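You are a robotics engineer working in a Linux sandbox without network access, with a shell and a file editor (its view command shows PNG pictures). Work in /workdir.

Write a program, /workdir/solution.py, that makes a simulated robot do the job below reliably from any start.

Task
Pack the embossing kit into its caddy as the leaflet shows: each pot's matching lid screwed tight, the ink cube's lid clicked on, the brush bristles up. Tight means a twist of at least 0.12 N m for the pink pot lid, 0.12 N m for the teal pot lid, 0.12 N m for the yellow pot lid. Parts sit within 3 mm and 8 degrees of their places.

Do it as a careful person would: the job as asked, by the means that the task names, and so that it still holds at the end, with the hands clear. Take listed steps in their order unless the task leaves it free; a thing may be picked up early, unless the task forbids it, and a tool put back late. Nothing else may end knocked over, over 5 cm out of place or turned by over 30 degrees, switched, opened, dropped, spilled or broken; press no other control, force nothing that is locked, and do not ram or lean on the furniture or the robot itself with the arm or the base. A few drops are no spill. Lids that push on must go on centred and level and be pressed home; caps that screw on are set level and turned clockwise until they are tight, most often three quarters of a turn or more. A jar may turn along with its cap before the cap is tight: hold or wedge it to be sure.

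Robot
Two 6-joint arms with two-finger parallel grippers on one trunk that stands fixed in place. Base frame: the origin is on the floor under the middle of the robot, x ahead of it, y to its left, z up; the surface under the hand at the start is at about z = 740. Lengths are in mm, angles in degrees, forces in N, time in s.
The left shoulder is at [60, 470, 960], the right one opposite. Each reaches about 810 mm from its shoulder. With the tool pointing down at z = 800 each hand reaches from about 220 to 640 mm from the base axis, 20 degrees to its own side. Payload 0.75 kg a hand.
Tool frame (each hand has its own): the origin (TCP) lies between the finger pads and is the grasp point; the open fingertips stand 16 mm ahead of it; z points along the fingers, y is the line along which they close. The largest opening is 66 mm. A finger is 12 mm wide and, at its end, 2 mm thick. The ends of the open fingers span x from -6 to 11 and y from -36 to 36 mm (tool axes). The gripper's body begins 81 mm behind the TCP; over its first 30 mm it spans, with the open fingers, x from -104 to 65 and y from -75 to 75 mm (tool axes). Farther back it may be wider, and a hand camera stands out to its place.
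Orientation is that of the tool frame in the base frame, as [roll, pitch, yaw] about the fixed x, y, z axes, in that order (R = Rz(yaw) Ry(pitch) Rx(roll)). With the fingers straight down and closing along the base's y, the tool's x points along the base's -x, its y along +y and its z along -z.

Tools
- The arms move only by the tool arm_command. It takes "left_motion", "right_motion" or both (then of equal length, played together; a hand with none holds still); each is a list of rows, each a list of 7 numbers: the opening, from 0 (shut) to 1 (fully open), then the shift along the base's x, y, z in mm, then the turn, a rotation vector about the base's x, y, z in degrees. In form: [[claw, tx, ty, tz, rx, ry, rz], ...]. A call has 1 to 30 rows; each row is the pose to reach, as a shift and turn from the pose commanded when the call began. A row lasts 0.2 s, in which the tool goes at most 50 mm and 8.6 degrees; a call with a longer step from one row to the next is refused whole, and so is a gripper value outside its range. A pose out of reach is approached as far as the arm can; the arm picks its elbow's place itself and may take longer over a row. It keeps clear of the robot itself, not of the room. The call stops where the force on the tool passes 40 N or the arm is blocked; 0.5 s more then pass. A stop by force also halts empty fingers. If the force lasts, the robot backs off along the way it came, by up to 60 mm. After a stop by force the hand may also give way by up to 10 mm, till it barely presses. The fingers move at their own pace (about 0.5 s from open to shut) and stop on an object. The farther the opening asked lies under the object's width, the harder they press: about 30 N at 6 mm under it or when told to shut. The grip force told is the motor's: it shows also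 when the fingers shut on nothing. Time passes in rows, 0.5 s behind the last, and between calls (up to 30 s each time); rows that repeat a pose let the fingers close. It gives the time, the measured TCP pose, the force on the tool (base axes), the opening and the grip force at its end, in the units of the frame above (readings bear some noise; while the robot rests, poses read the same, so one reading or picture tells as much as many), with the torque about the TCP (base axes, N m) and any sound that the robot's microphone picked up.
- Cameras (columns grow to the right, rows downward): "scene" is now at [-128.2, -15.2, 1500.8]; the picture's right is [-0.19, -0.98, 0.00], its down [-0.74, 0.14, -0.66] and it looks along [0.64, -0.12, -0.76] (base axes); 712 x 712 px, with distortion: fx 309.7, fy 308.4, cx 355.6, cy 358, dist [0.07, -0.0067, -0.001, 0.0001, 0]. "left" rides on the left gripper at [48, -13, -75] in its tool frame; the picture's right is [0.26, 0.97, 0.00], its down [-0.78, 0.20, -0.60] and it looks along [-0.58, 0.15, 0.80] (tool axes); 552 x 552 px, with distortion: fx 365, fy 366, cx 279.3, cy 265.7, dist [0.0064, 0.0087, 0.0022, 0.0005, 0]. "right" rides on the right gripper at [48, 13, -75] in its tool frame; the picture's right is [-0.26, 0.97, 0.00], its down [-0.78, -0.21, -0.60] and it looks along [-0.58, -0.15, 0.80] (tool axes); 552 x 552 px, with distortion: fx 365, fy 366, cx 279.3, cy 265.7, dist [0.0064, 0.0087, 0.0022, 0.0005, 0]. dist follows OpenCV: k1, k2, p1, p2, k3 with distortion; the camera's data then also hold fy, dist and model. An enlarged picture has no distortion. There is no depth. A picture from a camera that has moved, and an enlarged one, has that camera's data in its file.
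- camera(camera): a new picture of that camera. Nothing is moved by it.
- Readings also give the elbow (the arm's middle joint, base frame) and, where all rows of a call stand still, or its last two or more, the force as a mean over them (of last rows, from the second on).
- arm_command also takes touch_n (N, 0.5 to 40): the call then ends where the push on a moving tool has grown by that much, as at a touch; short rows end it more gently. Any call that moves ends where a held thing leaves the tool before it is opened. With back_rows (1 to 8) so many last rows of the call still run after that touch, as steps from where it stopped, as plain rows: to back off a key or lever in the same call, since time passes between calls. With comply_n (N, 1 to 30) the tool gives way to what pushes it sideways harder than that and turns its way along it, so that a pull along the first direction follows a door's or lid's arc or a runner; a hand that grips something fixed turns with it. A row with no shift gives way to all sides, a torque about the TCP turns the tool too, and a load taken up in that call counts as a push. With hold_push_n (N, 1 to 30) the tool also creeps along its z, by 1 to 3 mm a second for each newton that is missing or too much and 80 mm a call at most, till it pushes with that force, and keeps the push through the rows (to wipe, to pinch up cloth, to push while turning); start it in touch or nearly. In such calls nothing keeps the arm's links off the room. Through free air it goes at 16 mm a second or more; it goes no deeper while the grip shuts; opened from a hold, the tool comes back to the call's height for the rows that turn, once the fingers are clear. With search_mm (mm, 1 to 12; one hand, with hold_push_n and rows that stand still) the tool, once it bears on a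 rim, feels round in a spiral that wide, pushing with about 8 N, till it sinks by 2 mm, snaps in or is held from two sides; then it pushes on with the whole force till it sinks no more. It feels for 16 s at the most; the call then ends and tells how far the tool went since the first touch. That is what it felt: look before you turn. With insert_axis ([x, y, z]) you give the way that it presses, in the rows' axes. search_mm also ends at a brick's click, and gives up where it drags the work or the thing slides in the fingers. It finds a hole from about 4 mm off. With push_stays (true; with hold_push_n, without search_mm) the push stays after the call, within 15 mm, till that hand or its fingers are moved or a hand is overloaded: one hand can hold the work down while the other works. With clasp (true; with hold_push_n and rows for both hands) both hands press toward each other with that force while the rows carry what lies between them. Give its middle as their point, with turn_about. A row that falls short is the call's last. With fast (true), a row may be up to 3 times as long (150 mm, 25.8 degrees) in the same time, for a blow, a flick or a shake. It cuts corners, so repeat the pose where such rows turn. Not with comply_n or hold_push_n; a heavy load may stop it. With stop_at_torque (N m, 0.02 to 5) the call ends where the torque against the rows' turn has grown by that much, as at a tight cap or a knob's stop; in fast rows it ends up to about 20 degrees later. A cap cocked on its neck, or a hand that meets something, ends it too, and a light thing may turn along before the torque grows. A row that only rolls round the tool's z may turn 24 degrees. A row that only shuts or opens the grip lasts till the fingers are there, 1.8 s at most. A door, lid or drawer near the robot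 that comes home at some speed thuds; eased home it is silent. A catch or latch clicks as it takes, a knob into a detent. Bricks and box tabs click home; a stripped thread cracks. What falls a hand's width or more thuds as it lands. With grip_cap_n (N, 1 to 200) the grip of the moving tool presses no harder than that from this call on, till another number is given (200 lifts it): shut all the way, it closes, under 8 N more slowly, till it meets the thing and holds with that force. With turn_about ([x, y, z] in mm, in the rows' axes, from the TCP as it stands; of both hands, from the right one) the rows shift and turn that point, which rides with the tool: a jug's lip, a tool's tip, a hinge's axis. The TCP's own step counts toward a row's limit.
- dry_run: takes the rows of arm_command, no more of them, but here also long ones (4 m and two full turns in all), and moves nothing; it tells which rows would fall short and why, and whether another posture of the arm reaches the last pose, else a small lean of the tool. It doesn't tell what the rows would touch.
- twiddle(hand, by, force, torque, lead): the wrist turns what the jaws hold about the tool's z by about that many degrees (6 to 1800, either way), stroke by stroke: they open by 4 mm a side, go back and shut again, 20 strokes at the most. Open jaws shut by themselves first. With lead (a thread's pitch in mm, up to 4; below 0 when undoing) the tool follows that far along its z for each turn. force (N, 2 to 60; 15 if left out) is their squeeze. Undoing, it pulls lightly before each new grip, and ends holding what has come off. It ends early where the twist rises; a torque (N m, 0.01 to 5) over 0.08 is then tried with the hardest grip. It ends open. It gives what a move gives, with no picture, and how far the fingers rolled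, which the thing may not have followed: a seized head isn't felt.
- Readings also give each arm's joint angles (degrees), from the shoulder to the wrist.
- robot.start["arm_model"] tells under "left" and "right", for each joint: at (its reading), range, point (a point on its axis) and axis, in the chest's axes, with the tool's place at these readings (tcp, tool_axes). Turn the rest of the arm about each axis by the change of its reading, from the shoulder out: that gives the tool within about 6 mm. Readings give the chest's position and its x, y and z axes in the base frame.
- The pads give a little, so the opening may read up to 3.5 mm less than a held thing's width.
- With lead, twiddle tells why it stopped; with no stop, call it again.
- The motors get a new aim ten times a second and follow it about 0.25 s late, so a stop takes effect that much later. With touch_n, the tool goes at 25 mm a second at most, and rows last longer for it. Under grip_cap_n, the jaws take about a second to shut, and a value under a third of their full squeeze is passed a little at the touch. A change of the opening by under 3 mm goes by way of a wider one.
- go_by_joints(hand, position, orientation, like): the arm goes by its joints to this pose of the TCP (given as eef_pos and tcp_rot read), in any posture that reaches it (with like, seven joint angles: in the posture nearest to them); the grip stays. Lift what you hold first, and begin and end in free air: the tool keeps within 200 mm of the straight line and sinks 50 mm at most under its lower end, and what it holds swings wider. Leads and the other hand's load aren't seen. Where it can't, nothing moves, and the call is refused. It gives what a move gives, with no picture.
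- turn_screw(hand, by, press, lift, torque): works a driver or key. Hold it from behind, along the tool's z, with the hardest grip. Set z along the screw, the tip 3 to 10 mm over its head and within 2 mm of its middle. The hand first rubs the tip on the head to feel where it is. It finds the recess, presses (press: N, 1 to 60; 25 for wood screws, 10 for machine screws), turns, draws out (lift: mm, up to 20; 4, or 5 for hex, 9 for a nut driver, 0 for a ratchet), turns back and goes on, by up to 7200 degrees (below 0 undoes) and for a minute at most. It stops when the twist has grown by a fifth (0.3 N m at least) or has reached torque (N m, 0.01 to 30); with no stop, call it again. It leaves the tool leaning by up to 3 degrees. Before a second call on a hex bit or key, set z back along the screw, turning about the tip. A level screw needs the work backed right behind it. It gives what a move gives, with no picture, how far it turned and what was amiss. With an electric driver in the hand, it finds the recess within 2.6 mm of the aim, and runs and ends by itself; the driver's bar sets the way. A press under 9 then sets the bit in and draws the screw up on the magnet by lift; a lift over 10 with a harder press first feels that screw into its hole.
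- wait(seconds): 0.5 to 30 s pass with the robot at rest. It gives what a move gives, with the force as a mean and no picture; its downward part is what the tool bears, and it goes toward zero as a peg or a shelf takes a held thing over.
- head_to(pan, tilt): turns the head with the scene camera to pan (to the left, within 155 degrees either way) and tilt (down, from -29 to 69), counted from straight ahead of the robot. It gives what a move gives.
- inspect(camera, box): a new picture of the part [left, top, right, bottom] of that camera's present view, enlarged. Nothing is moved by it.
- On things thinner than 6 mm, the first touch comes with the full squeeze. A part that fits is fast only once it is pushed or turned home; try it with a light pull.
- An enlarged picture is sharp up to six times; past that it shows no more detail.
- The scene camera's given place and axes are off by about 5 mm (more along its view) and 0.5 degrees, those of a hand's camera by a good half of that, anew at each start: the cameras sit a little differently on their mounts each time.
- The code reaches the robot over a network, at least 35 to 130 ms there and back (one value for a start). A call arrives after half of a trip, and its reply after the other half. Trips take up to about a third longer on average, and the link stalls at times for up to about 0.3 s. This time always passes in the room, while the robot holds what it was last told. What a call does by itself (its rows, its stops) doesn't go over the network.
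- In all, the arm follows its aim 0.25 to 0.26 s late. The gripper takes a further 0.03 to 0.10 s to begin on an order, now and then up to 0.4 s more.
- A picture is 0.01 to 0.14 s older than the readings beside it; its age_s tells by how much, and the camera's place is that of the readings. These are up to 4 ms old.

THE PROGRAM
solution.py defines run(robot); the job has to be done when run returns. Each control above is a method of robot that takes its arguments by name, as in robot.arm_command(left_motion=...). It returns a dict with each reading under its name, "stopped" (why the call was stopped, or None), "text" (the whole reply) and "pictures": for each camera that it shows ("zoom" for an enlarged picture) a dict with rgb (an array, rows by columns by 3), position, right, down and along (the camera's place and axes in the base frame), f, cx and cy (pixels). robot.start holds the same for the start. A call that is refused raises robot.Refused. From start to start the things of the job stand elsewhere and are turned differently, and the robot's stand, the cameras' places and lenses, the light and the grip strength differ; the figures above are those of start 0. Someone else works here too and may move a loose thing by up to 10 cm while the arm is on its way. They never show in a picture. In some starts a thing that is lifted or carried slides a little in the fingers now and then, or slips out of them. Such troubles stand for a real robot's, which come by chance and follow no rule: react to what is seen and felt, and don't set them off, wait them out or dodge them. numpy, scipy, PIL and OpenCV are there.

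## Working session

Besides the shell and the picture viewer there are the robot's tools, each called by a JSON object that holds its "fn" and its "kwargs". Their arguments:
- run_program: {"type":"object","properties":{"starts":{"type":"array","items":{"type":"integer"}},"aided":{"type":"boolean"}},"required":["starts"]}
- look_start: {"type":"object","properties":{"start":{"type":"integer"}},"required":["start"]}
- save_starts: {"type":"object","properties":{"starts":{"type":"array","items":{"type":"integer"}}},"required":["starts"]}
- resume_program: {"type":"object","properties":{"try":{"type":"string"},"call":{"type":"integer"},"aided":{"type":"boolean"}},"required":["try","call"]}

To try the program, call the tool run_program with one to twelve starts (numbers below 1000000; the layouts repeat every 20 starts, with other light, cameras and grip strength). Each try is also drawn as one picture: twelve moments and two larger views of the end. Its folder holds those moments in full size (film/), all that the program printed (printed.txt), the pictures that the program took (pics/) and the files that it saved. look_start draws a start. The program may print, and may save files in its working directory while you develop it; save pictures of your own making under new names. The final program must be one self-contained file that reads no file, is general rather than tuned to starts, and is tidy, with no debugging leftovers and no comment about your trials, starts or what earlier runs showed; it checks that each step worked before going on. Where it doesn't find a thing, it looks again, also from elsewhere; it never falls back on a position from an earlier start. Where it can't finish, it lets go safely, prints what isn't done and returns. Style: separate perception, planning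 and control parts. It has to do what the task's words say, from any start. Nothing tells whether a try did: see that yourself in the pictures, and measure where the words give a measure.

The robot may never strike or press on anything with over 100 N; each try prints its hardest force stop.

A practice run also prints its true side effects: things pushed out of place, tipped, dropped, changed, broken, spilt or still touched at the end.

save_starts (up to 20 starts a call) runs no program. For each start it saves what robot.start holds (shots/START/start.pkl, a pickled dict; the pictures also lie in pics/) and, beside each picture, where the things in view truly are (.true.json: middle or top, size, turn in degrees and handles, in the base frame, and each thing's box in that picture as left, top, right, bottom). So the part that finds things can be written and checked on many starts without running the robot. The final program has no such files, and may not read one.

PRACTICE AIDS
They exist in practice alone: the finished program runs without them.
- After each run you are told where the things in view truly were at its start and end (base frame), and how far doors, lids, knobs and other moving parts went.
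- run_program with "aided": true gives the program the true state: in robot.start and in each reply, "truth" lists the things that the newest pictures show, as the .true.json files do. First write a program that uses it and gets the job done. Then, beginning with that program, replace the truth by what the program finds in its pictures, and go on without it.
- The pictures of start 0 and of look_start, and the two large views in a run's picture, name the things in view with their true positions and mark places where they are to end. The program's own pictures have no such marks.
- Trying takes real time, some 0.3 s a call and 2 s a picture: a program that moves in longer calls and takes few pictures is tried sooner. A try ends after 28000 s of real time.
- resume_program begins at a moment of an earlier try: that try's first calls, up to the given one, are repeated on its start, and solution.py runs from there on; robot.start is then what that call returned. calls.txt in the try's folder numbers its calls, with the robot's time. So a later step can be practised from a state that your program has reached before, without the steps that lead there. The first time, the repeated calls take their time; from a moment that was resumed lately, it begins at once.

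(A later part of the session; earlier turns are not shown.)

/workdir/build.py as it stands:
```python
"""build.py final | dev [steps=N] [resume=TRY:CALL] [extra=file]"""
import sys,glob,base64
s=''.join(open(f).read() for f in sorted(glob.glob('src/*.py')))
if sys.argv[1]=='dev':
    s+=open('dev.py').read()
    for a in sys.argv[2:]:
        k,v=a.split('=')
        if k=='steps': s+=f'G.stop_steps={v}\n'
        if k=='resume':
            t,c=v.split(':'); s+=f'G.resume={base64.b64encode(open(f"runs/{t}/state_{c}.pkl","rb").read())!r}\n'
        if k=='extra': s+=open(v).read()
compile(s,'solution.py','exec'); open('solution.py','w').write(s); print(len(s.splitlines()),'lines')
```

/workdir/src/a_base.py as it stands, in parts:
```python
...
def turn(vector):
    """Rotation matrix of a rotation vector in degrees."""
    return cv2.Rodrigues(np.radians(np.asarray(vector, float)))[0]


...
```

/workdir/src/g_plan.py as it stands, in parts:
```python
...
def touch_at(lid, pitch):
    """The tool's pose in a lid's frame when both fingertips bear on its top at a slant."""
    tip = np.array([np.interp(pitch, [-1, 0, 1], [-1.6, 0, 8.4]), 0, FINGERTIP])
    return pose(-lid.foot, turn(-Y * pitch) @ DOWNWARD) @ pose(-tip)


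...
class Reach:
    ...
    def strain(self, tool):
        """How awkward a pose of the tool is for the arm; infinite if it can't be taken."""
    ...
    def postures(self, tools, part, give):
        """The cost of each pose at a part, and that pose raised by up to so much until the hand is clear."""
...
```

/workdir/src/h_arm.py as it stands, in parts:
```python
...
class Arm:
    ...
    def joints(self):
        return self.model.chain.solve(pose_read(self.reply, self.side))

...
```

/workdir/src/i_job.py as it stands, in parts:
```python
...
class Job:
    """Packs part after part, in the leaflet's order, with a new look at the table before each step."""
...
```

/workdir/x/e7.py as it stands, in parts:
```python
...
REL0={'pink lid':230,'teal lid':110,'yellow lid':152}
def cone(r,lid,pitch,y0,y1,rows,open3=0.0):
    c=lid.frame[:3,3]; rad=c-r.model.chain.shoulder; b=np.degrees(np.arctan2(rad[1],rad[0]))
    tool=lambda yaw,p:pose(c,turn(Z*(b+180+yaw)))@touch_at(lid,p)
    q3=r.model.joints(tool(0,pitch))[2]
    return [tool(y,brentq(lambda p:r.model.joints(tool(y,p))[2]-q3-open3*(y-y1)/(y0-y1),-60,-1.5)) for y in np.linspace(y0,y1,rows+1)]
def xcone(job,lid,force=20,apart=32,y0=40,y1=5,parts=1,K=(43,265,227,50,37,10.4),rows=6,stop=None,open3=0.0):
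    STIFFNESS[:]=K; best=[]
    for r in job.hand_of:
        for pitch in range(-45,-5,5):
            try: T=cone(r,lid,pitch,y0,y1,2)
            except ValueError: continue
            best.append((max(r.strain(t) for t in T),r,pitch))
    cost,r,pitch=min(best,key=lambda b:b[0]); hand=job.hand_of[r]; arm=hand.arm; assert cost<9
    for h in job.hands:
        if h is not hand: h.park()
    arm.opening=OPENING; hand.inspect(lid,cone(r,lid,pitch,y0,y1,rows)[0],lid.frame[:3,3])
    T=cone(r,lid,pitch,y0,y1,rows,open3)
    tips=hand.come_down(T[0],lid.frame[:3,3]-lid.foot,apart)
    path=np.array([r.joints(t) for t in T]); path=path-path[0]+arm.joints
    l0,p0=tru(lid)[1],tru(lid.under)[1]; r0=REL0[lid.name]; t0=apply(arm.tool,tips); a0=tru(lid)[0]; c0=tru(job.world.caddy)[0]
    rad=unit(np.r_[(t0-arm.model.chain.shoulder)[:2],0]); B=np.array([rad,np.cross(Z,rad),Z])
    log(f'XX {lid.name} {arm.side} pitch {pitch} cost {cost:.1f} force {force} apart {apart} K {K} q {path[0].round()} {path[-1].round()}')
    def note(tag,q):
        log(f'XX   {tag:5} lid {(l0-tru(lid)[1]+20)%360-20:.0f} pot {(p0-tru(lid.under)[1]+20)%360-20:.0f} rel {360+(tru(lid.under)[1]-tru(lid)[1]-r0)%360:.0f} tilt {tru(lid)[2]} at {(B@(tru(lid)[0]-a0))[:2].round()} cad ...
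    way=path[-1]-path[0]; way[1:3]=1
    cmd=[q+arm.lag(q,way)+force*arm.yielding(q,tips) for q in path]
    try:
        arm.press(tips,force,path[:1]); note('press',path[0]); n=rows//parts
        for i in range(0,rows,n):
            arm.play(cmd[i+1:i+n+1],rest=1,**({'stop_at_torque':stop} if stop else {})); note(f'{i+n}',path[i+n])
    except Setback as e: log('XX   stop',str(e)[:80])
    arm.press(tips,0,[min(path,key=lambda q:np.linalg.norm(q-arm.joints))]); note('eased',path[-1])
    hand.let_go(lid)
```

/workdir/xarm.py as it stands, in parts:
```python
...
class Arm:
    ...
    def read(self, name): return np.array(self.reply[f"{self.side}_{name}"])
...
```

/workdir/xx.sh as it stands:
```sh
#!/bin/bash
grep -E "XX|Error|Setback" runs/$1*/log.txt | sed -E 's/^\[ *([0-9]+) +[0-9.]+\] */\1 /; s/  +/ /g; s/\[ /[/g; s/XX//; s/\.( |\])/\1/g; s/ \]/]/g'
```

{"fn": "resume_program", "kwargs": {"try": "031_start59", "call": 842, "aided": true}}

```text
start 59: the program ran to its end; ended at 1463 s after 35 calls; force stops 0; side effects: kit lid yellow is still touched; picture: runs/039_start59/film.png
truly, at the start (base frame, mm): kit caddy middle [527.0, -69.0, 760.0], turned -87.0 degrees; pink powder pot middle [410.0, -51.0, 773.0], turned 33.0 degrees; teal powder pot middle [435.0, 172.0, 773.0], turned -91.0 degrees; yellow powder pot middle [589.0, 118.0, 773.0], turned 114.0 degrees; mini ink cube middle [374.0, 40.0, 763.0], turned -114.0 degrees; dusting brush middle [526.0, -384.0, 803.0], turned 93.0 degrees; pink pot lid middle [388.0, -258.0, 755.0], turned 42.0 degrees; teal pot lid middle [590.0, -242.0, 755.0], turned -175.0 degrees; yellow pot lid middle [654.0, -330.0, 755.0], turned -104.0 degrees; ink cube lid middle [460.0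, -249.0, 755.0], turned 102.0 degrees; brush stand middle [526.0, -384.0, 760.0], turned -87.0 degrees; embossing kit project board middle [495.0, -70.0, 744.0], turned -87.0 degrees
truly, at the end (base frame, mm): kit caddy middle [522.0, -68.0, 760.0], turned -88.0 degrees; pink powder pot middle [551.0, 3.0, 780.0], turned -46.0 degrees; teal powder pot middle [554.0, -67.0, 780.0], turned -82.0 degrees; yellow powder pot middle [557.0, -136.0, 780.0], turned 26.0 degrees; mini ink cube middle [373.0, 40.0, 763.0], turned -114.0 degrees; dusting brush middle [525.0, -384.0, 803.0], turned 93.0 degrees; pink pot lid middle [551.0, 3.0, 801.0], turned 4.0 degrees; teal pot lid middle [554.0, -67.0, 801.0], turned 78.0 degrees; yellow pot lid middle [557.0, -136.0, 801.0], turned 150.0 degrees; ink cube lid middle [459.0, -249.0, 755.0], turned 102.0 degrees; embossing kit project board middle [494.0, -70.0, 744.0], turned -87.0 degrees; embossing kit leaflet middle [809.0, -160.0, 873.0], turned -85.0 degrees; brush stand middle [525.0, -384.0, 760.0], turned -87.0 degrees
Traceback (most recent call last):
  File "solution.py", line 1923, in run
    G.job.run()
    ~~~~~~~~~^^
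  File "solution.py", line 1967, in xrun
    xcone(self,P,force=20,parts=1)
    ~~~~~^^^^^^^^^^^^^^^^^^^^^^^^^
  File "solution.py", line 1947, in xcone
    tips=hand.come_down(T[0],lid.frame[:3,3]-lid.foot,apart)
  File "solution.py", line 1858, in g
    try: r=f(self,*a,**k)
           ~^^^^^^^^^^^^^
  File "solution.py", line 1561, in come_down
    raise Setback("the fingers meet something on their way down")
<run_path>.Setback: the fingers meet something on their way down

calls 35 clock 1463.1 cpu 1
```

```bash
cd /workdir && ./xx.sh 039; tail -22 runs/039_start59/log.txt | head -10 | cut -c1-220
```

```text
9  teal lid right pitch -35 cost 2.4 force 18 apart 32 K (43, 265, 227, 50, 37, 10.4) q [24 53 72 82 48 69] [36 46 72 15 31 162]
10  press lid 0 pot 0 rel 441 tilt 0 at [0 0] cad [0 0] tip [1.6 -2.2 -0.3] ylev 1.3 dq [0.1 -0.2 0.2 0 -1.1 0.2] F [14 -6 23] M [0.33 -0.01 0.43]
11  2 lid 2 pot 2 rel 441 tilt 0 at [0 0] cad [0 0] tip [-3.6 0.4 -0.3] ylev 0.5 dq [-0.3 -0.4 0.6 0.6 0.1 -1.4] F [14 -5 22] M [0.11 -0.17 0.18]
12  4 lid 5 pot 5 rel 441 tilt 1 at [-2 -1] cad [-1 -1] tip [-6.5 0.5 -0.4] ylev 0.1 dq [-0.4 -0.8 0.8 0.2 0.6 -1.6] F [11 -3 22] M [-0.17 -0.19 0.23]
13  6 lid 7 pot 7 rel 441 tilt 1 at [-2 -1] cad [-1 -1] tip [-8.8 0.7 -0.5] ylev 0.1 dq [-0.3 -1 0.8 -0.5 0.9 -0.7] F [7 -2 24] M [-0.22 -0.21 0.15]
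14  eased lid 7 pot 7 rel 441 tilt 0 at [0 0] cad [-1 -1] tip [-5.8 1.8 -0.5] ylev -0.5 dq [-0.2 -0.7 0.6 0.1 0.2 -0.2] F [-17 -0 8] M [-0.17 0.19 0.08]
24  teal lid right pitch -35 cost 2.4 force 24 apart 32 K (43, 265, 227, 50, 37, 10.4) q [24 53 71 82 48 70] [36 47 71 15 31 163]
25  press lid 0 pot 0 rel 441 tilt 0 at [0 0] cad [0 0] tip [0.3 -3.6 -0.5] ylev 1.1 dq [0.1 -0.5 0.6 -0.3 -1.5 0.3] F [18 -5 28] M [0.3 0.01 0.52]
26  6 lid 14 pot 5 rel 450 tilt 2 at [-2 -1] cad [0 0] tip [-9.6 -1.4 -0.7] ylev 0.0 dq [-0.4 -1.1 0.8 -0.3 1.4 -1.3] F [8 -3 29] M [-0.29 -0.24 0.25]
27  eased lid 13 pot 5 rel 449 tilt 1 at [1 -1] cad [0 0] tip [-4.6 -0.3 -0.3] ylev -0.6 dq [-0.3 -0.7 0.5 0.1 0 -0.3] F [-12 -1 8] M [0.04 0.24 0.03]
 raise Setback("the fingers meet something on their way down")
<run_path>.Setback: the fingers meet something on their way down
[  30 1456.9]   = go right q [25. 51. 68. 72. 53. 79.] miss [-0.11 -0.06  0.06 -0.43  0.18  0.07] (0.0s)
[  31 1456.9]   = measure pink lid sup 0.88 like 0.96 shown 1.00 doubt 0.00 at [549.7   0.9 801.1] lean 0.0 ERR [-0.   0.5  0.1] tilt 0 (0.1s)
[  32 1459.8]     = go right q [30. 60. 52. 68. 51. 89.] miss [-0.16 -1.21  0.59 -0.01  0.15  0.82] (0.0s)
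[  33 1460.8]     = home_in miss [-0.49 -0.11 25.46] (0.0s)
[  35 1463.1]     = lower () left 27.1 miss [ 1.9  -0.33 27.11] turn [ 1.7 -0.5 -0.3] F [-4.3 -2.9 15.4] (0.0s)
[  35 1463.1]   !! come_down the fingers meet something on their way down
[  35 1463.1] Traceback (most recent call last):
  File "solution.py", line 1923, in run
    G.job.run()
    ~~~~~~~~~^^
```

```bash
cd /workdir && python - <<'E'
s=open('x/e7.py').read()
s=s.replace("turn(Z*(b+180+yaw)))@touch_at(lid,p)","turn(Z*(b+yaw)))@touch_at(lid,-p)")
s=s.replace("max(r.strain(t) for t in T)","max(c for c,_ in r.postures(T,lid,0))")
open('x/e7.py','w').write(s)
E
cp x/e7.py x/e7a.py; cat >> x/e7a.py <<'E'
def xrun(self):
    P,T,Yl=self.world.lids
    xcone(self,T,force=22,y0=32,y1=2,rows=4,K=(43,265,227,140,100,20))
    xcone(self,T,force=25,y0=32,y1=2,rows=4,K=(43,265,227,140,100,20),stop=0.125)
    xcone(self,P,force=22,y0=32,y1=2,rows=4,K=(43,265,227,100,60,20))
    xcone(self,P,force=25,y0=32,y1=2,rows=4,K=(43,265,227,100,60,20),stop=0.125)
    xcone(self,Yl,force=22,y0=32,y1=2,rows=4,K=(43,265,280,100,80,20),open3=1.0)
    xcone(self,Yl,force=25,y0=32,y1=2,rows=4,K=(43,265,280,100,80,20),open3=1.0,stop=0.125)
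Job.run=xrun
E
python build.py dev resume=031_start59:842 extra=x/e7a.py
```

```text
1971 lines
```

{"fn": "resume_program", "kwargs": {"try": "031_start59", "call": 842, "aided": true}}

```text
start 59: the program ran to its end; ended at 1546 s after 89 calls; force stops 3, the hardest at 40 N; side effects: none; picture: runs/040_start59/film.png
truly, at the start (base frame, mm): kit caddy middle [527.0, -69.0, 760.0], turned -87.0 degrees; pink powder pot middle [410.0, -51.0, 773.0], turned 33.0 degrees; teal powder pot middle [435.0, 172.0, 773.0], turned -91.0 degrees; yellow powder pot middle [589.0, 118.0, 773.0], turned 114.0 degrees; mini ink cube middle [374.0, 40.0, 763.0], turned -114.0 degrees; dusting brush middle [526.0, -384.0, 803.0], turned 93.0 degrees; pink pot lid middle [388.0, -258.0, 755.0], turned 42.0 degrees; teal pot lid middle [590.0, -242.0, 755.0], turned -175.0 degrees; yellow pot lid middle [654.0, -330.0, 755.0], turned -104.0 degrees; ink cube lid middle [460.0, -249.0, 755.0], turned 102.0 degrees; brush stand middle [526.0, -384.0, 760.0], turned -87.0 degrees; embossing kit project board middle [495.0, -70.0, 744.0], turned -87.0 degrees
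truly, at the end (base frame, mm): kit caddy middle [522.0, -68.0, 760.0], turned -88.0 degrees; pink powder pot middle [550.0, 3.0, 780.0], turned -49.0 degrees; teal powder pot middle [552.0, -67.0, 780.0], turned -92.0 degrees; yellow powder pot middle [555.0, -137.0, 780.0], turned 1.0 degrees; mini ink cube middle [373.0, 40.0, 763.0], turned -114.0 degrees; dusting brush middle [525.0, -384.0, 803.0], turned 93.0 degrees; pink pot lid middle [550.0, 3.0, 801.0], turned -2.0 degrees; teal pot lid middle [552.0, -67.0, 801.0], turned 69.0 degrees; yellow pot lid middle [555.0, -137.0, 801.0], turned 120.0 degrees; ink cube lid middle [459.0, -249.0, 755.0], turned 102.0 degrees; embossing kit project board middle [494.0, -70.0, 744.0], turned -87.0 degrees; embossing kit leaflet middle [809.0, -160.0, 873.0], turned -85.0 degrees; brush stand middle [525.0, -384.0, 760.0], turned -87.0 degrees
calls 89 clock 1546.2 cpu 2
```

```bash
cd /workdir && ./xx.sh 040
```

```text
8  teal lid right pitch -20 cost 0.5 force 22 apart 32 K (43, 265, 227, 140, 100, 20) q [33 59 41 20 65 -43] [37 59 41 5 64 -4]
9  press lid 0 pot 0 rel 441 tilt 0 at [0 0] cad [0 0] tip [-1.3 -0.5 -0] ylev 0.3 dq [-0.2 -0.4 0.8 0.5 -0.3 -0.6] F [22 -3 26] M [-0.44 -0.05 0.03]
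10  4 lid 29 pot 21 rel 449 tilt 0 at [-1 -0] cad [0 0] tip [-2.5 -1.6 -0.2] ylev -0.2 dq [-0.1 -0.6 1.1 -0.2 -0.3 -0.7] F [13 -2 28] M [-0.14 0.23 0.19]
11  eased lid 30 pot 22 rel 449 tilt 0 at [-1 1] cad [0 0] tip [-1.5 -1.4 -0.2] ylev 0.1 dq [-0.1 -0.4 0.7 -0 -0.2 -0.1] F [3 0 7] M [-0.17 -0.08 0.02]
19  teal lid right pitch -20 cost 0.5 force 25 apart 32 K (43, 265, 227, 140, 100, 20) q [33 60 40 20 65 -43] [37 59 40 5 64 -4]
20  stop stopped in row 6 (right hand): the force on the tool passed its limit at 40 N (t
22  eased lid 0 pot 0 rel 449 tilt 0 at [0 0] cad [0 0] tip [-0.3 -0.1 -0.2] ylev 0.6 dq [-4 0.3 0.5 15.3 0.7 -39.4] F [10 -2 5] M [-0.04 0.23 0.07]
35  pink lid left pitch -30 cost 0.8 force 22 apart 32 K (43, 265, 227, 100, 60, 20) q [-49 58 47 27 47 -54] [-43 57 47 -2 45 -4]
36  stop stopped in row 6 (left hand): the force on the tool passed its limit at 40 N (th
38  eased lid 0 pot 0 rel 440 tilt 0 at [-1 1] cad [0 0] tip [-1.3 0.1 0.1] ylev 0.1 dq [-6.2 1.2 -0 28.5 3 -50.6] F [-19 1 4] M [0.07 -0.14 -0.07]
49  pink lid left pitch -30 cost 0.8 force 25 apart 32 K (43, 265, 227, 100, 60, 20) q [-49 57 49 29 46 -56] [-43 56 49 0 43 -5]
50  press lid 0 pot 0 rel 440 tilt 1 at [-1 0] cad [0 0] tip [-1 -0 -1.3] ylev -0.0 dq [-0.1 0 0.2 0.4 0.1 -0.3] F [27 -4 27] M [-0.17 -0.47 -0.13]
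51  stop stopped in row 2 (left hand): the force on the tool passed its limit at 40 N (th
53  eased lid 4 pot 1 rel 443 tilt 0 at [0 0] cad [0 0] tip [-1.2 1 0.5] ylev 0.0 dq [-6 1.1 0.1 28.3 2.9 -50.1] F [-2 -0 4] M [0.06 0.25 0.15]
65  yellow lid right pitch -15 cost 0.2 force 22 apart 32 K (43, 265, 280, 100, 80, 20) q [29 53 51 15 66 -41] [32 53 50 4 67 -3]
66  press lid 0 pot 0 rel 444 tilt 1 at [0 0] cad [0 0] tip [0.1 -0.4 -0.3] ylev 0.9 dq [0 0.6 -1.2 -0.3 1.2 -0.2] F [-19 1 22] M [-0.39 -0.51 -0.1]
67  4 lid 30 pot 24 rel 450 tilt 0 at [-1 1] cad [0 0] tip [-0.7 -0.5 -0.4] ylev -0.6 dq [0.1 0.3 -0.5 -0 0.7 -0.8] F [-15 -0 23] M [0.07 -0.38 0.16]
68  eased lid 30 pot 24 rel 450 tilt 1 at [1 1] cad [0 0] tip [0.3 -0.5 -0.2] ylev -0.4 dq [0 0.7 -1.4 0.1 1.2 -0.5] F [-9 0 7] M [0.02 0.28 0]
84  yellow lid right pitch -10 cost 0.2 force 25 apart 32 K (43, 265, 280, 100, 80, 20) q [30 69 20 11 91 -35] [32 69 19 4 91 -2]
85  stop the right arm fell short
87  eased lid 0 pot 0 rel 450 tilt 1 at [-2 0] cad [0 0] tip [2.8 -0.4 0.2] ylev 2.9 dq [-1.9 0.1 0.1 6.8 -0.6 -33.7] F [20 -3 7] M [-0.14 0.15 0.08]
```

```bash
cd /workdir && python - <<'E'
s=open('x/e7.py').read()
s=s.replace("max(c for c,_ in r.postures(T,lid,0))","max(c for c,_ in r.postures(T,lid,0))+max(0,elbow-r.joints(T[0])[2])/10").replace("open3=0.0):\n    STIFF","open3=0.0,elbow=58):\n    STIFF")
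s=s.replace("dq {(arm.joints-q).round(1)}","dq {(arm.joints-q).round(1)} e {(arm.command-arm.joints).round(1)}")
open('x/e7.py','w').write(s)
E
cp x/e7.py x/e7a.py; cat >> x/e7a.py <<'E'
def xrun(self):
    P,T,Yl=self.world.lids
    for lid in (T,P,Yl):
        for force,stop in ((20,0.125),(22,0.125),(22,0.08)):
            xcone(self,lid,force=force,y0=32,y1=2,rows=5,K=(43,265,300,120,90,20),stop=stop,open3=0.5)
Job.run=xrun
E
python build.py dev resume=031_start59:842 extra=x/e7a.py
```

```text
1968 lines
```

{"fn": "resume_program", "kwargs": {"try": "031_start59", "call": 842, "aided": true}}

```text
start 59: the program ran to its end; ended at 1646 s after 137 calls; force stops 0; side effects: none; picture: runs/041_start59/film.png
truly, at the start (base frame, mm): kit caddy middle [527.0, -69.0, 760.0], turned -87.0 degrees; pink powder pot middle [410.0, -51.0, 773.0], turned 33.0 degrees; teal powder pot middle [435.0, 172.0, 773.0], turned -91.0 degrees; yellow powder pot middle [589.0, 118.0, 773.0], turned 114.0 degrees; mini ink cube middle [374.0, 40.0, 763.0], turned -114.0 degrees; dusting brush middle [526.0, -384.0, 803.0], turned 93.0 degrees; pink pot lid middle [388.0, -258.0, 755.0], turned 42.0 degrees; teal pot lid middle [590.0, -242.0, 755.0], turned -175.0 degrees; yellow pot lid middle [654.0, -330.0, 755.0], turned -104.0 degrees; ink cube lid middle [460.0, -249.0, 755.0], turned 102.0 degrees; brush stand middle [526.0, -384.0, 760.0], turned -87.0 degrees; embossing kit project board middle [495.0, -70.0, 744.0], turned -87.0 degrees
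truly, at the end (base frame, mm): kit caddy middle [521.0, -68.0, 760.0], turned -88.0 degrees; pink powder pot middle [550.0, 2.0, 780.0], turned -77.0 degrees; teal powder pot middle [552.0, -68.0, 780.0], turned -99.0 degrees; yellow powder pot middle [554.0, -138.0, 780.0], turned -33.0 degrees; mini ink cube middle [373.0, 40.0, 763.0], turned -114.0 degrees; dusting brush middle [525.0, -384.0, 803.0], turned 93.0 degrees; pink pot lid middle [550.0, 2.0, 801.0], turned -37.0 degrees; teal pot lid middle [552.0, -68.0, 801.0], turned 62.0 degrees; yellow pot lid middle [554.0, -138.0, 801.0], turned 85.0 degrees; ink cube lid middle [459.0, -249.0, 755.0], turned 102.0 degrees; embossing kit project board middle [494.0, -70.0, 744.0], turned -87.0 degrees; embossing kit leaflet middle [809.0, -160.0, 873.0], turned -85.0 degrees; brush stand middle [525.0, -384.0, 760.0], turned -87.0 degrees
calls 137 clock 1646.5 cpu 3
```

```bash
cd /workdir && ./xx.sh 041 | grep -v eased
```

```text
10  teal lid right pitch -30 cost 0.8 force 20 apart 32 K (43, 265, 300, 120, 90, 20) q [30 51 62 40 45 -63] [37 50 62 7 41 -7]
11  press lid 0 pot 0 rel 441 tilt 1 at [-1 -0] cad [0 0] tip [-1.2 -0.3 -0.5] ylev -0.1 dq [-0.1 -0.2 0.7 0.8 -0.4 -0.6] e [0.2 2.5 0.6 -1.5 1 0.7] F [-0 2 20] M [-0.35 -0.6 -0.31]
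12  5 lid 19 pot 11 rel 449 tilt 0 at [-3 -0] cad [0 0] tip [-2.9 -1.4 -0.9] ylev -0.2 dq [-0.2 -0.4 0.8 -0.5 -0.3 -0.1] e [0.3 2.7 0.5 0.3 1.4 0.2] F [-2 -1 21] M [-0.15 -0.31 0.01]
23  teal lid right pitch -30 cost 0.8 force 22 apart 32 K (43, 265, 300, 120, 90, 20) q [30 51 62 39 45 -62] [37 50 62 6 42 -5]
24  press lid 0 pot 0 rel 450 tilt 0 at [0 0] cad [0 0] tip [-0.5 -0.1 -0] ylev 0.0 dq [-0 -0.1 0.3 0.3 -0.1 -0.2] e [0.1 2.7 1.2 -1.1 0.8 0.3] F [15 -3 24] M [-0.27 0 0.25]
25  5 lid 5 pot 5 rel 450 tilt 0 at [0 0] cad [0 0] tip [-2.8 -0.9 -0.5] ylev -0.4 dq [-0.1 -0.4 0.8 -0.2 -0 -0.5] e [0.2 3 0.7 -0 1.2 0.6] F [3 0 25] M [-0.07 -0.05 0.14]
36  teal lid right pitch -30 cost 0.8 force 22 apart 32 K (43, 265, 300, 120, 90, 20) q [30 51 62 40 46 -63] [37 50 61 6 42 -6]
37  press lid 0 pot 0 rel 449 tilt 0 at [-1 -1] cad [0 0] tip [-0.7 -0.2 -0.4] ylev 0.3 dq [-0.1 -0.1 0.2 0.2 0 -0.2] e [0.2 2.6 1.2 -1 0.6 0.3] F [6 -2 23] M [-0.41 -0.21 0]
38  stop stopped in row 6 (right hand): the torque grew by the amount asked; the commande
55  pink lid left pitch -35 cost 1.3 force 20 apart 32 K (43, 265, 300, 120, 90, 20) q [-51 55 57 42 39 -69] [-43 53 57 -0 34 -5]
56  press lid 1 pot 0 rel 440 tilt 0 at [0 0] cad [0 0] tip [-0.3 -0.1 -1.1] ylev 0.4 dq [-0.1 0.1 -0.1 0.1 0.1 0.4] e [0.2 2.3 1.5 -0.8 0.7 -0.2] F [3 -1 20] M [-0.23 -0.44 -0.23]
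57  5 lid 22 pot 13 rel 448 tilt 0 at [-1 0] cad [0 0] tip [-2.9 -0.1 -1.2] ylev -0.0 dq [-0 -0.3 0.5 0 0.3 -0.4] e [0.1 2.7 0.9 -0.1 1.1 0.5] F [-13 -2 20] M [0.15 -0.43 0.07]
70  pink lid left pitch -35 cost 1.3 force 22 apart 32 K (43, 265, 300, 120, 90, 20) q [-51 55 57 41 39 -68] [-43 53 57 -1 35 -4]
71  press lid 0 pot 0 rel 448 tilt 0 at [-1 0] cad [0 0] tip [-0.3 -0.2 -1.2] ylev 0.4 dq [-0.1 0.1 0 0.4 0.1 -0] e [0.2 2.6 1.5 -1.1 0.9 0.2] F [-1 -1 23] M [-0.26 -0.5 -0.24]
72  5 lid 10 pot 8 rel 450 tilt 0 at [-1 0] cad [-1 0] tip [-3.1 0 -1.1] ylev -0.2 dq [0.1 -0.2 0.5 -0 0.6 0] e [0 3 1.1 -0 1 0.1] F [-5 -1 24] M [0.14 -0.24 0.1]
85  pink lid left pitch -35 cost 1.2 force 22 apart 32 K (43, 265, 300, 120, 90, 20) q [-51 55 58 42 38 -69] [-43 53 58 -0 34 -5]
86  press lid 0 pot 0 rel 450 tilt 1 at [-1 1] cad [0 0] tip [-0.6 0 -1.3] ylev -0.0 dq [-0.1 0 0.2 0.4 -0 -0.1] e [0.2 2.7 1.3 -1.2 0.9 0.3] F [21 -4 21] M [0.09 0.03 0.24]
87  5 lid 6 pot 6 rel 450 tilt 0 at [-1 1] cad [0 0] tip [-3.9 0.2 -1.4] ylev -0.1 dq [-0.1 -0.3 0.7 0.1 0.4 -0.5] e [0.2 3.1 0.9 -0.2 1.2 0.6] F [3 -2 24] M [0.12 0.25 0.08]
99  yellow lid right pitch -20 cost 0.4 force 20 apart 32 K (43, 265, 300, 120, 90, 20) q [27 48 63 22 55 -48] [32 48 63 5 54 -4]
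100  press lid 0 pot 0 rel 444 tilt 0 at [-1 -0] cad [0 0] tip [-0.4 -0.3 -0.1] ylev 0.3 dq [-0 -0 -0 -0.1 0.1 -0.1] e [0.1 2.1 1.2 -0.4 0.4 0.1] F [-7 2 20] M [-0.45 -0.49 -0.09]
101  5 lid 29 pot 23 rel 450 tilt 0 at [-2 -1] cad [0 0] tip [-1.9 -1.4 -0.3] ylev 0.0 dq [-0.1 -0.3 0.6 0.1 -0.1 -0.6] e [0.2 2.4 0.6 -0.3 0.7 0.6] F [-9 1 19] M [-0.14 -0.46 0.07]
114  yellow lid right pitch -20 cost 0.4 force 22 apart 32 K (43, 265, 300, 120, 90, 20) q [28 48 64 22 54 -48] [32 47 64 4 53 -4]
115  press lid 0 pot 0 rel 450 tilt 0 at [-1 1] cad [0 0] tip [-0.6 -0.1 -0.2] ylev -0.2 dq [-0.1 -0 0.1 0.2 0.1 -0.1] e [0.2 2.4 1.2 -0.7 0.6 0.2] F [13 -2 24] M [-0.18 0.06 0.1]
116  stop stopped in row 6 (right hand): the torque grew by the amount asked; the commande
131  yellow lid right pitch -20 cost 0.4 force 22 apart 32 K (43, 265, 300, 120, 90, 20) q [28 48 64 22 54 -48] [32 47 63 4 53 -4]
132  press lid 0 pot 0 rel 450 tilt 0 at [-1 -1] cad [0 0] tip [-0.7 -0.1 -0.3] ylev -0.2 dq [0 -0.1 0.2 -0.1 -0.1 0.1] e [0.1 2.5 1.1 -0.4 0.7 -0.1] F [4 -0 23] M [-0.22 -0.13 -0.01]
133  stop stopped in row 4 (right hand): the torque grew by the amount asked; the commande
```

```bash
cd /workdir && cat ed.py t3.py; cat src/e_eyes.py
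```

```text
def sub(f,a,b):
    f='src/'+f; s=open(f).read(); assert s.count(a)==1,(f,a,s.count(a)); open(f,'w').write(s.replace(a,b))
def cut(f,a,b,new):
    f='src/'+f; s=open(f).read(); assert s.count(a)==1,(f,a,s.count(a)); i=s.index(a); j=len(s) if b is None else s.index(b,i+1); open(f,'w').write(s[:i]+new+s[j:])
"""offline planning test on the worlds that t4.py found"""
import sys; ARG=sys.argv[1:]; sys.argv=['x']
exec(open('t4.py').read().split("if __name__")[0])
def world_of(s):
    w=World()
    for t,f in zip(w.things,pickle.load(open(f'/tmp/w{s}.pkl','rb')).values()): t.frame=f
    return w,[Reach(w,ArmModel(load(D[s])[0][2],h)) for h in('left','right')]
def pitch(g): return round(np.degrees(np.arctan2(g[2,0],-g[2,2])))
def plan(s):
    w,RS=world_of(s); t0=time.time(); o=[str([len([*r.lookouts(w.caddy.frame[:3,3],280)]) for r in RS])]
    for p in w.parts:
        o.append('|'+''.join(x[0] for x in p.name.split()))
        try:
            while p.frame is not None:
                hs=usable(all_holds(p,RS),p.frame,TAKING)
                if not hs: raise Setback('nohold')
                h,rest=route(w,RS,hs); o.append('%s%d(%.1f)'%(h.reach.model.side[0].upper(),pitch(h.grasp),h.cost)); r=h.reach
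                a=r.posture(h,p.frame,TAKING)[1]; q=r.viewpoint(a,apply(p.frame,p.grip),66); r.path(r.parked,q,66); r.path(q,r.joints(raised(a,14)),66)
                p.frame=None; b=r.posture(h,w.place_of(p) if rest is None else rest,LEAVING)[1]
                q=r.viewpoint(b,apply(b@inverse(h.grasp),p.foot+Z*p.entry),p.width,h); r.path(r.joints(raised(a,24)),q,p.width,h); r.path(q,r.joints(raised(b,p.entry+10)),p.width,h)
                p.frame=rest
        except Setback as e: o.append('FAIL '+str(e))
        p.frame=w.place_of(p)
        if p in w.lids:
            S=[(m,r.model.side[0],pitch(f),int(a)) for r in RS for m,_,f,a in r.strokes(p)]; o.append('s%s%d/%d'%max(S)[1:] if S else 'NOSTROKE')
    return ' '.join([s,*o,'%.0fs'%(time.time()-t0)])
if __name__=='__main__':
    with Pool(2) as p:
        for o in p.imap(plan,ARG or [str(s) for s in range(20,40)]): print(o,flush=True)


# ---------------------------------------------------------------- perception: the table and what is on it

class World:
    """What is believed to be where."""

    def __init__(self):
        self.platform = Thing("robot's platform", [Solid((430, 1250), 0, 95)])
        self.platform.frame = pose([-35, 0, TABLE + 47.5])
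        self.board = Thing("board", [Solid((300, 720), 8.9, 9, SLATE)], [Solid((300, 720), 0, 9)])
        self.leaflet, self.caddy = Leaflet(), Caddy()
        basket = [Solid((180, 140), 50, 75, TEAL, weight=0), Solid((292, 224), 0, 50, WHITE)]
        self.basket = Thing("basket", basket, [Solid((300, 230), 0, 50), Solid(140, 50, 115)])
        self.stand = Thing("brush stand", [Solid((48, 48), 0, 22, RED), Solid(8, 22, 50, weight=0)])
        self.pots = [make_pot(name, colour) for name, colour in POWDERS.items()]
        self.lids = [make_lid(name, pot) for name, pot in zip(POWDERS, self.pots)]
        self.cube, self.brush = make_cube(), make_brush()
        self.cube_lid = make_cube_lid(self.cube)
        self.parts = [*self.pots, *self.lids, self.cube, self.cube_lid, self.brush]
        self.things = [self.platform, self.board, self.leaflet, self.basket, self.caddy, self.stand, *self.parts]

    def besides(self, *things):
        return [thing for thing in self.things if thing not in things and thing.frame is not None]

    def distance(self, points, *ignored, table=True):
        """From each point to the table or the nearest thing on it, up to a hand's width."""
        flat = np.reshape(points, (-1, 3))
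        nearest = np.minimum(flat[:, 2] - TABLE * table, 110)
        for thing in self.besides(*ignored):
            near = np.sum((flat - thing.frame[:3, 3]) ** 2, 1) < (thing.radius + nearest) ** 2
            if near.any():
                nearest[near] = np.minimum(nearest[near], thing.distance(flat[near]))
        return nearest.reshape(np.shape(points)[:-1])

    def ground(self, points, thing):
        """The height at which a thing would rest under each point."""
        height = np.full(np.shape(points)[:-1], TABLE)
        bases = [self.board, self.caddy] if thing in self.parts else [self.board] * (thing in (self.caddy, self.stand))
        for base in bases:
            over = np.all(np.abs(apply(inverse(base.frame), points))[..., :2] < base.hull[0].half[:2], -1)
            height[over] = base.frame[2, 3] + base.height / 2
        return height

    def move(self, thing, frame):
        """Give a thing a new pose; the caddy takes along what sits in it."""
        if thing is self.caddy:
            for part in [*filter(self.sits, self.parts)]:
                part.frame = frame @ inverse(thing.frame) @ part.frame
        thing.frame = frame

    def place_of(self, part):
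        return self.caddy.frame @ pose(part.place)

    def sockets(self, thing):
        """The poses in which something holds the thing upright."""
        sockets = []
        if thing in self.parts and self.caddy.frame is not None and (not thing.under or self.sits(thing.under)):
            sockets.append(self.place_of(thing))
        if thing is self.brush and self.stand.frame is not None:
            sockets.append(self.stand.frame @ pose(Z * (thing.height / 2 - 6.5)))
        return sockets

    def sits(self, part):
        """Whether a part is at its place, or a lid ready to be fastened there."""
        if part.frame is None or self.caddy.frame is None:
            return False
        off = inverse(part.nearest_like(self.place_of(part), part.frame)) @ part.frame
        angle = lean(off) if part.round else np.linalg.norm(turn_of(off))
        return np.hypot(*off[:2, 3]) < 3 and angle < 6 and abs(off[2, 3]) < (7 if part.under else 3)

    def covered(self, thing):
        """Whether a thing sits at its place and its lid, which would hide it, is not seen elsewhere."""
        return any(lid.frame is None or np.linalg.norm((lid.frame - self.place_of(lid))[:3, 3]) < 20
                   for lid in self.parts if lid.under is thing and self.sits(thing))

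    def settle(self, thing, fit):
        """Correct a fit by the knowledge that the thing stands in a socket or rests on the ground."""
        for socket in self.sockets(thing):
            play = spread_of([1, 1, 3 if thing.under else 1], [2, 2, 50 if thing.round else 2])
            socket = thing.nearest_like(socket, fit.frame)
            miss = step_between(fit.frame, socket)
            if miss @ np.linalg.solve(fit.spread + play, miss) < 20:
                fit.frame, fit.credit = fuse(fit.frame, fit.spread, socket, play), 0.22
                return fit
        sizes, axes = np.linalg.eigh(fit.spread[:3, :3])
        level = levelled(fit.frame, thing.round)
        flat = np.linalg.norm(step_between(fit.frame, level)) < np.clip(180 / thing.radius, 1.5, 6)
        frame = level if flat else fit.frame
        steps = np.arange(-90, 90, 0.25)
        points = apply(frame, thing.cage[::3]) + steps[:, None, None] * axes[:, 2]
        gaps = np.min(points[..., 2] - self.ground(points, thing), 1)
        costs = np.where(gaps > 4, 16, gaps ** 2) + steps ** 2 / sizes[2]
        best = np.argmin(costs)
        if gaps[best] < 4:
            rest = nudged(frame, steps[best] * axes[:, 2] - gaps[best] * Z)
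            fit.frame = fuse(fit.frame, fit.spread, rest, LYING_FLAT if flat else spread_of([50, 50, 2], 50))
        fit.doubt = costs[best] / 150
        fit.credit = 0.12 * self.bears(thing, fit.frame) + 0.06 * fit.frame[2, 2] + 0.04 * flat
        return fit

    def bears(self, thing, frame):
        """Whether a thing in this pose is propped up on all sides."""
        points = apply(frame, thing.cage)
        props = points[self.distance(points, thing) < 2.5] - frame[:3, 3]
        return len(props) > 0 and (props[:, :2] @ COMPASS.T).max(0).min() > 3


LYING_FLAT = spread_of([50, 50, 0.5], [0.2, 0.2, 50])
UPRIGHT = spread_of([50, 50, 0.1], [0.05, 0.05, 20])
STRAY = 170         # how far from the board parts are sought


def levelled(frame, rolls=False):
    """The frame turned to lie flat on its lowest face, or on its side if it rolls."""
    upmost = max([*frame[:3, :3].T, *-frame[:3, :3].T], key=lambda axis: axis[2])
    if rolls and abs(frame[2, 2]) < 0.7:
        upmost = unit(Z - frame[2, 2] * frame[:3, 2])
    return nudged(frame, np.r_[0, 0, 0, np.degrees(np.cross(upmost, Z))])


def search(world, view, thing, attitudes, beyond=200):
    """Rough poses of a thing that may be anywhere in a view."""
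    cell = min(1.5 * thing.radius, 130)
    spots = grid(np.arange(beyond, 850, cell), np.arange(-750, 550, cell), [TABLE])
    if thing in world.parts:
        spots = spots[world.board.distance(spots) < STRAY]
    spots[:, 2] = world.ground(spots, thing)
    known = [apply(other.frame, other.cage) for other in world.besides(thing, world.board, world.caddy)]
    return likely_poses(view.without(known), thing, attitudes, spots, cell)


def best_fit(world, view, thing, guesses, leeway, rival=None):
    """The most credible fit near any of some poses, each tried both freely tilted and lying flat."""
    others, fits = world.besides(thing, world.board), [rival or Fit(None)]
    for guess in guesses:
        free = fit_thing(view, thing, guess, others, leeway)
        flat = fit_thing(view, thing, levelled(guess, thing.round), others, leeway, spread_of(12, [1, 1, 12]),
                         [levelled(free.frame, thing.round)], width=3)
        fits += [world.settle(thing, fit) for fit in (flat, free) if fit.support]
    return max(fits, key=lambda fit: fit.merit)


def find(world, view, thing):
    """The pose of a thing, where it is expected or else anywhere in the view; None if it isn't seen."""
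    fit = best_fit(world, view, thing, [thing.frame] * (thing.frame is not None) + world.sockets(thing), 6)
    fit.credit += 0.05
    for attitudes in (thing.attitudes(), thing.fallen_attitudes()):
        if fit.merit < 0.92:
            fit = best_fit(world, view, thing, search(world, view, thing, attitudes), 3 + thing.radius / 6, fit)
    return fit.frame if fit.quality > FOUND else None


def square_around(view, points, margin=4):
    """The square part of a picture that holds these points."""
    pixels, size = view.pixels(points), len(view.rgb)
    low, high = np.clip([pixels.min(0) - margin, pixels.max(0) + margin], 0, size)
    side = int(np.clip((high - low).max(), size / 6, size))
    left, top = np.clip((low + high - side) / 2, 0, size - side).astype(int).tolist()
    return [left, top, left + side, top + side]


def stitched(tiles):
    """One picture from enlarged parts of the same camera's view."""
    focal = np.mean([tile["f"] for tile in tiles])
    corners = np.array([(np.array([[0], [len(tile["rgb"])]]) - [tile["cx"], tile["cy"]]) * focal / tile["f"]
                        for tile in tiles])
    centre = -corners[:, 0].min(0)
    width, height = (corners[:, 1].max(0) + centre).astype(int).tolist()
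    rgb = np.zeros((height, width, 3), np.uint8)
    for tile, corner in zip(tiles, corners[:, 0]):
        cv2.warpAffine(np.ascontiguousarray(tile["rgb"]), np.c_[np.eye(2) * focal / tile["f"], corner + centre],
                       (width, height), rgb, borderMode=cv2.BORDER_TRANSPARENT)
    return dict(rgb=rgb, f=focal, cx=centre[0], cy=centre[1])


def balance_on_board(view, world):
    """The gains with which a picture shows the board, which covers most of the work area, in its usual colour."""
    board = world.board
    if board.frame is None:
        seen = view.rgb_at(grid(range(300, 600, 10), range(-450, 350, 10), [TABLE]))
    else:
        bare = in_view(view, board.frame, board.skin(Z * 1000), world.besides(board))
        seen = view.rgb_at(apply(board.frame, bare[:, :3]))
    return view.gain * BOARD_RGB / np.median(seen, 0) if len(seen) > 15 else view.gain


class HeadCamera:
    """Finds and follows all things from above, while the arms are out of the way."""

    def __init__(self, robot, world):
        self.robot, self.world = robot, world
        picture = robot.start["pictures"]["scene"]
        self.wide = View(picture, pose_of_camera(picture))
        self.gain = np.ones(3)

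    def picture(self, *areas):
        return stitched([self.robot.inspect(camera="scene", box=square_around(self.wide, area))["pictures"]["zoom"]
                         for area in areas])

    def view(self, picture):
        platform = self.world.platform
        return View(picture, self.wide.frame, self.gain).without([apply(platform.frame, platform.cage)])

    def find_large(self, view, thing, beyond=0):
        """Find one of the large things, which the black arms may partly hide, beyond some distance ahead."""
        world, view = self.world, view.without_black()
        fits = [fit_thing(view, thing, guess, world.besides(thing, world.board), 30, UPRIGHT)
                for guess in search(world, view, thing, thing.attitudes(), beyond)]
        best = max(fits, key=lambda fit: fit.support * fit.shown + 0.2 * fit.likeness, default=Fit(None))
        if best.support > 0.5:
            thing.frame = best.frame

    def look_round(self):
        """Find the large things, in a picture of the whole table."""
        world, picture = self.world, self.picture(grid((300, 850), (-750, 550), (TABLE, 800)))
        for _ in range(2):
            self.gain = balance_on_board(self.view(picture), world)
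            self.find_large(self.view(picture), world.board)
        if world.board.frame is None:
            raise Setback("the board is not to be seen")
        self.level(self.look_closely())
        view = self.view(picture)
        for thing in (world.leaflet, world.basket):
            self.find_large(view, thing, beyond=world.board.frame[0, 3] + 150)

    def look_closely(self):
        """A sharp view of the board and the table round it."""
        x, y = self.world.board.frame[:2, 3]
        return self.view(self.picture(*(grid((x - 170, x + 260), (y + at - 175, y + at + 175), [TABLE + 20])
                                        for at in (-350, 350, 0))))

    def level(self, view):
        """Correct the camera's pose so that it sees the board lie flat on the table."""
        board = self.world.board
        seen = fit_thing(view, board, board.frame, self.world.besides(board), 10).frame
        camera = nudged(view.frame, step_between(seen, levelled(seen)))
        board.frame = camera @ inverse(view.frame) @ seen
        rise = Z * (TABLE + board.height / 2 - board.frame[2, 3])
        board.frame = nudged(board.frame, rise)
        self.wide.frame = nudged(camera, rise)

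    def find_caddy(self, view):
        frame = find(self.world, view.without_black(), self.world.caddy)
        if frame is None:
            raise Setback("the caddy is not to be seen")
        self.world.move(self.world.caddy, frame)

    def survey(self):
        """Bring the poses of the caddy and the parts up to date."""
        world, view = self.world, self.look_closely()
        self.find_caddy(view)
        things = [world.stand, *world.parts[::-1]]
        for _ in range(2):
            for thing in things:
                if not world.covered(thing):
                    thing.frame = find(world, view, thing)
            things = [thing for thing in things if thing.frame is None]
```

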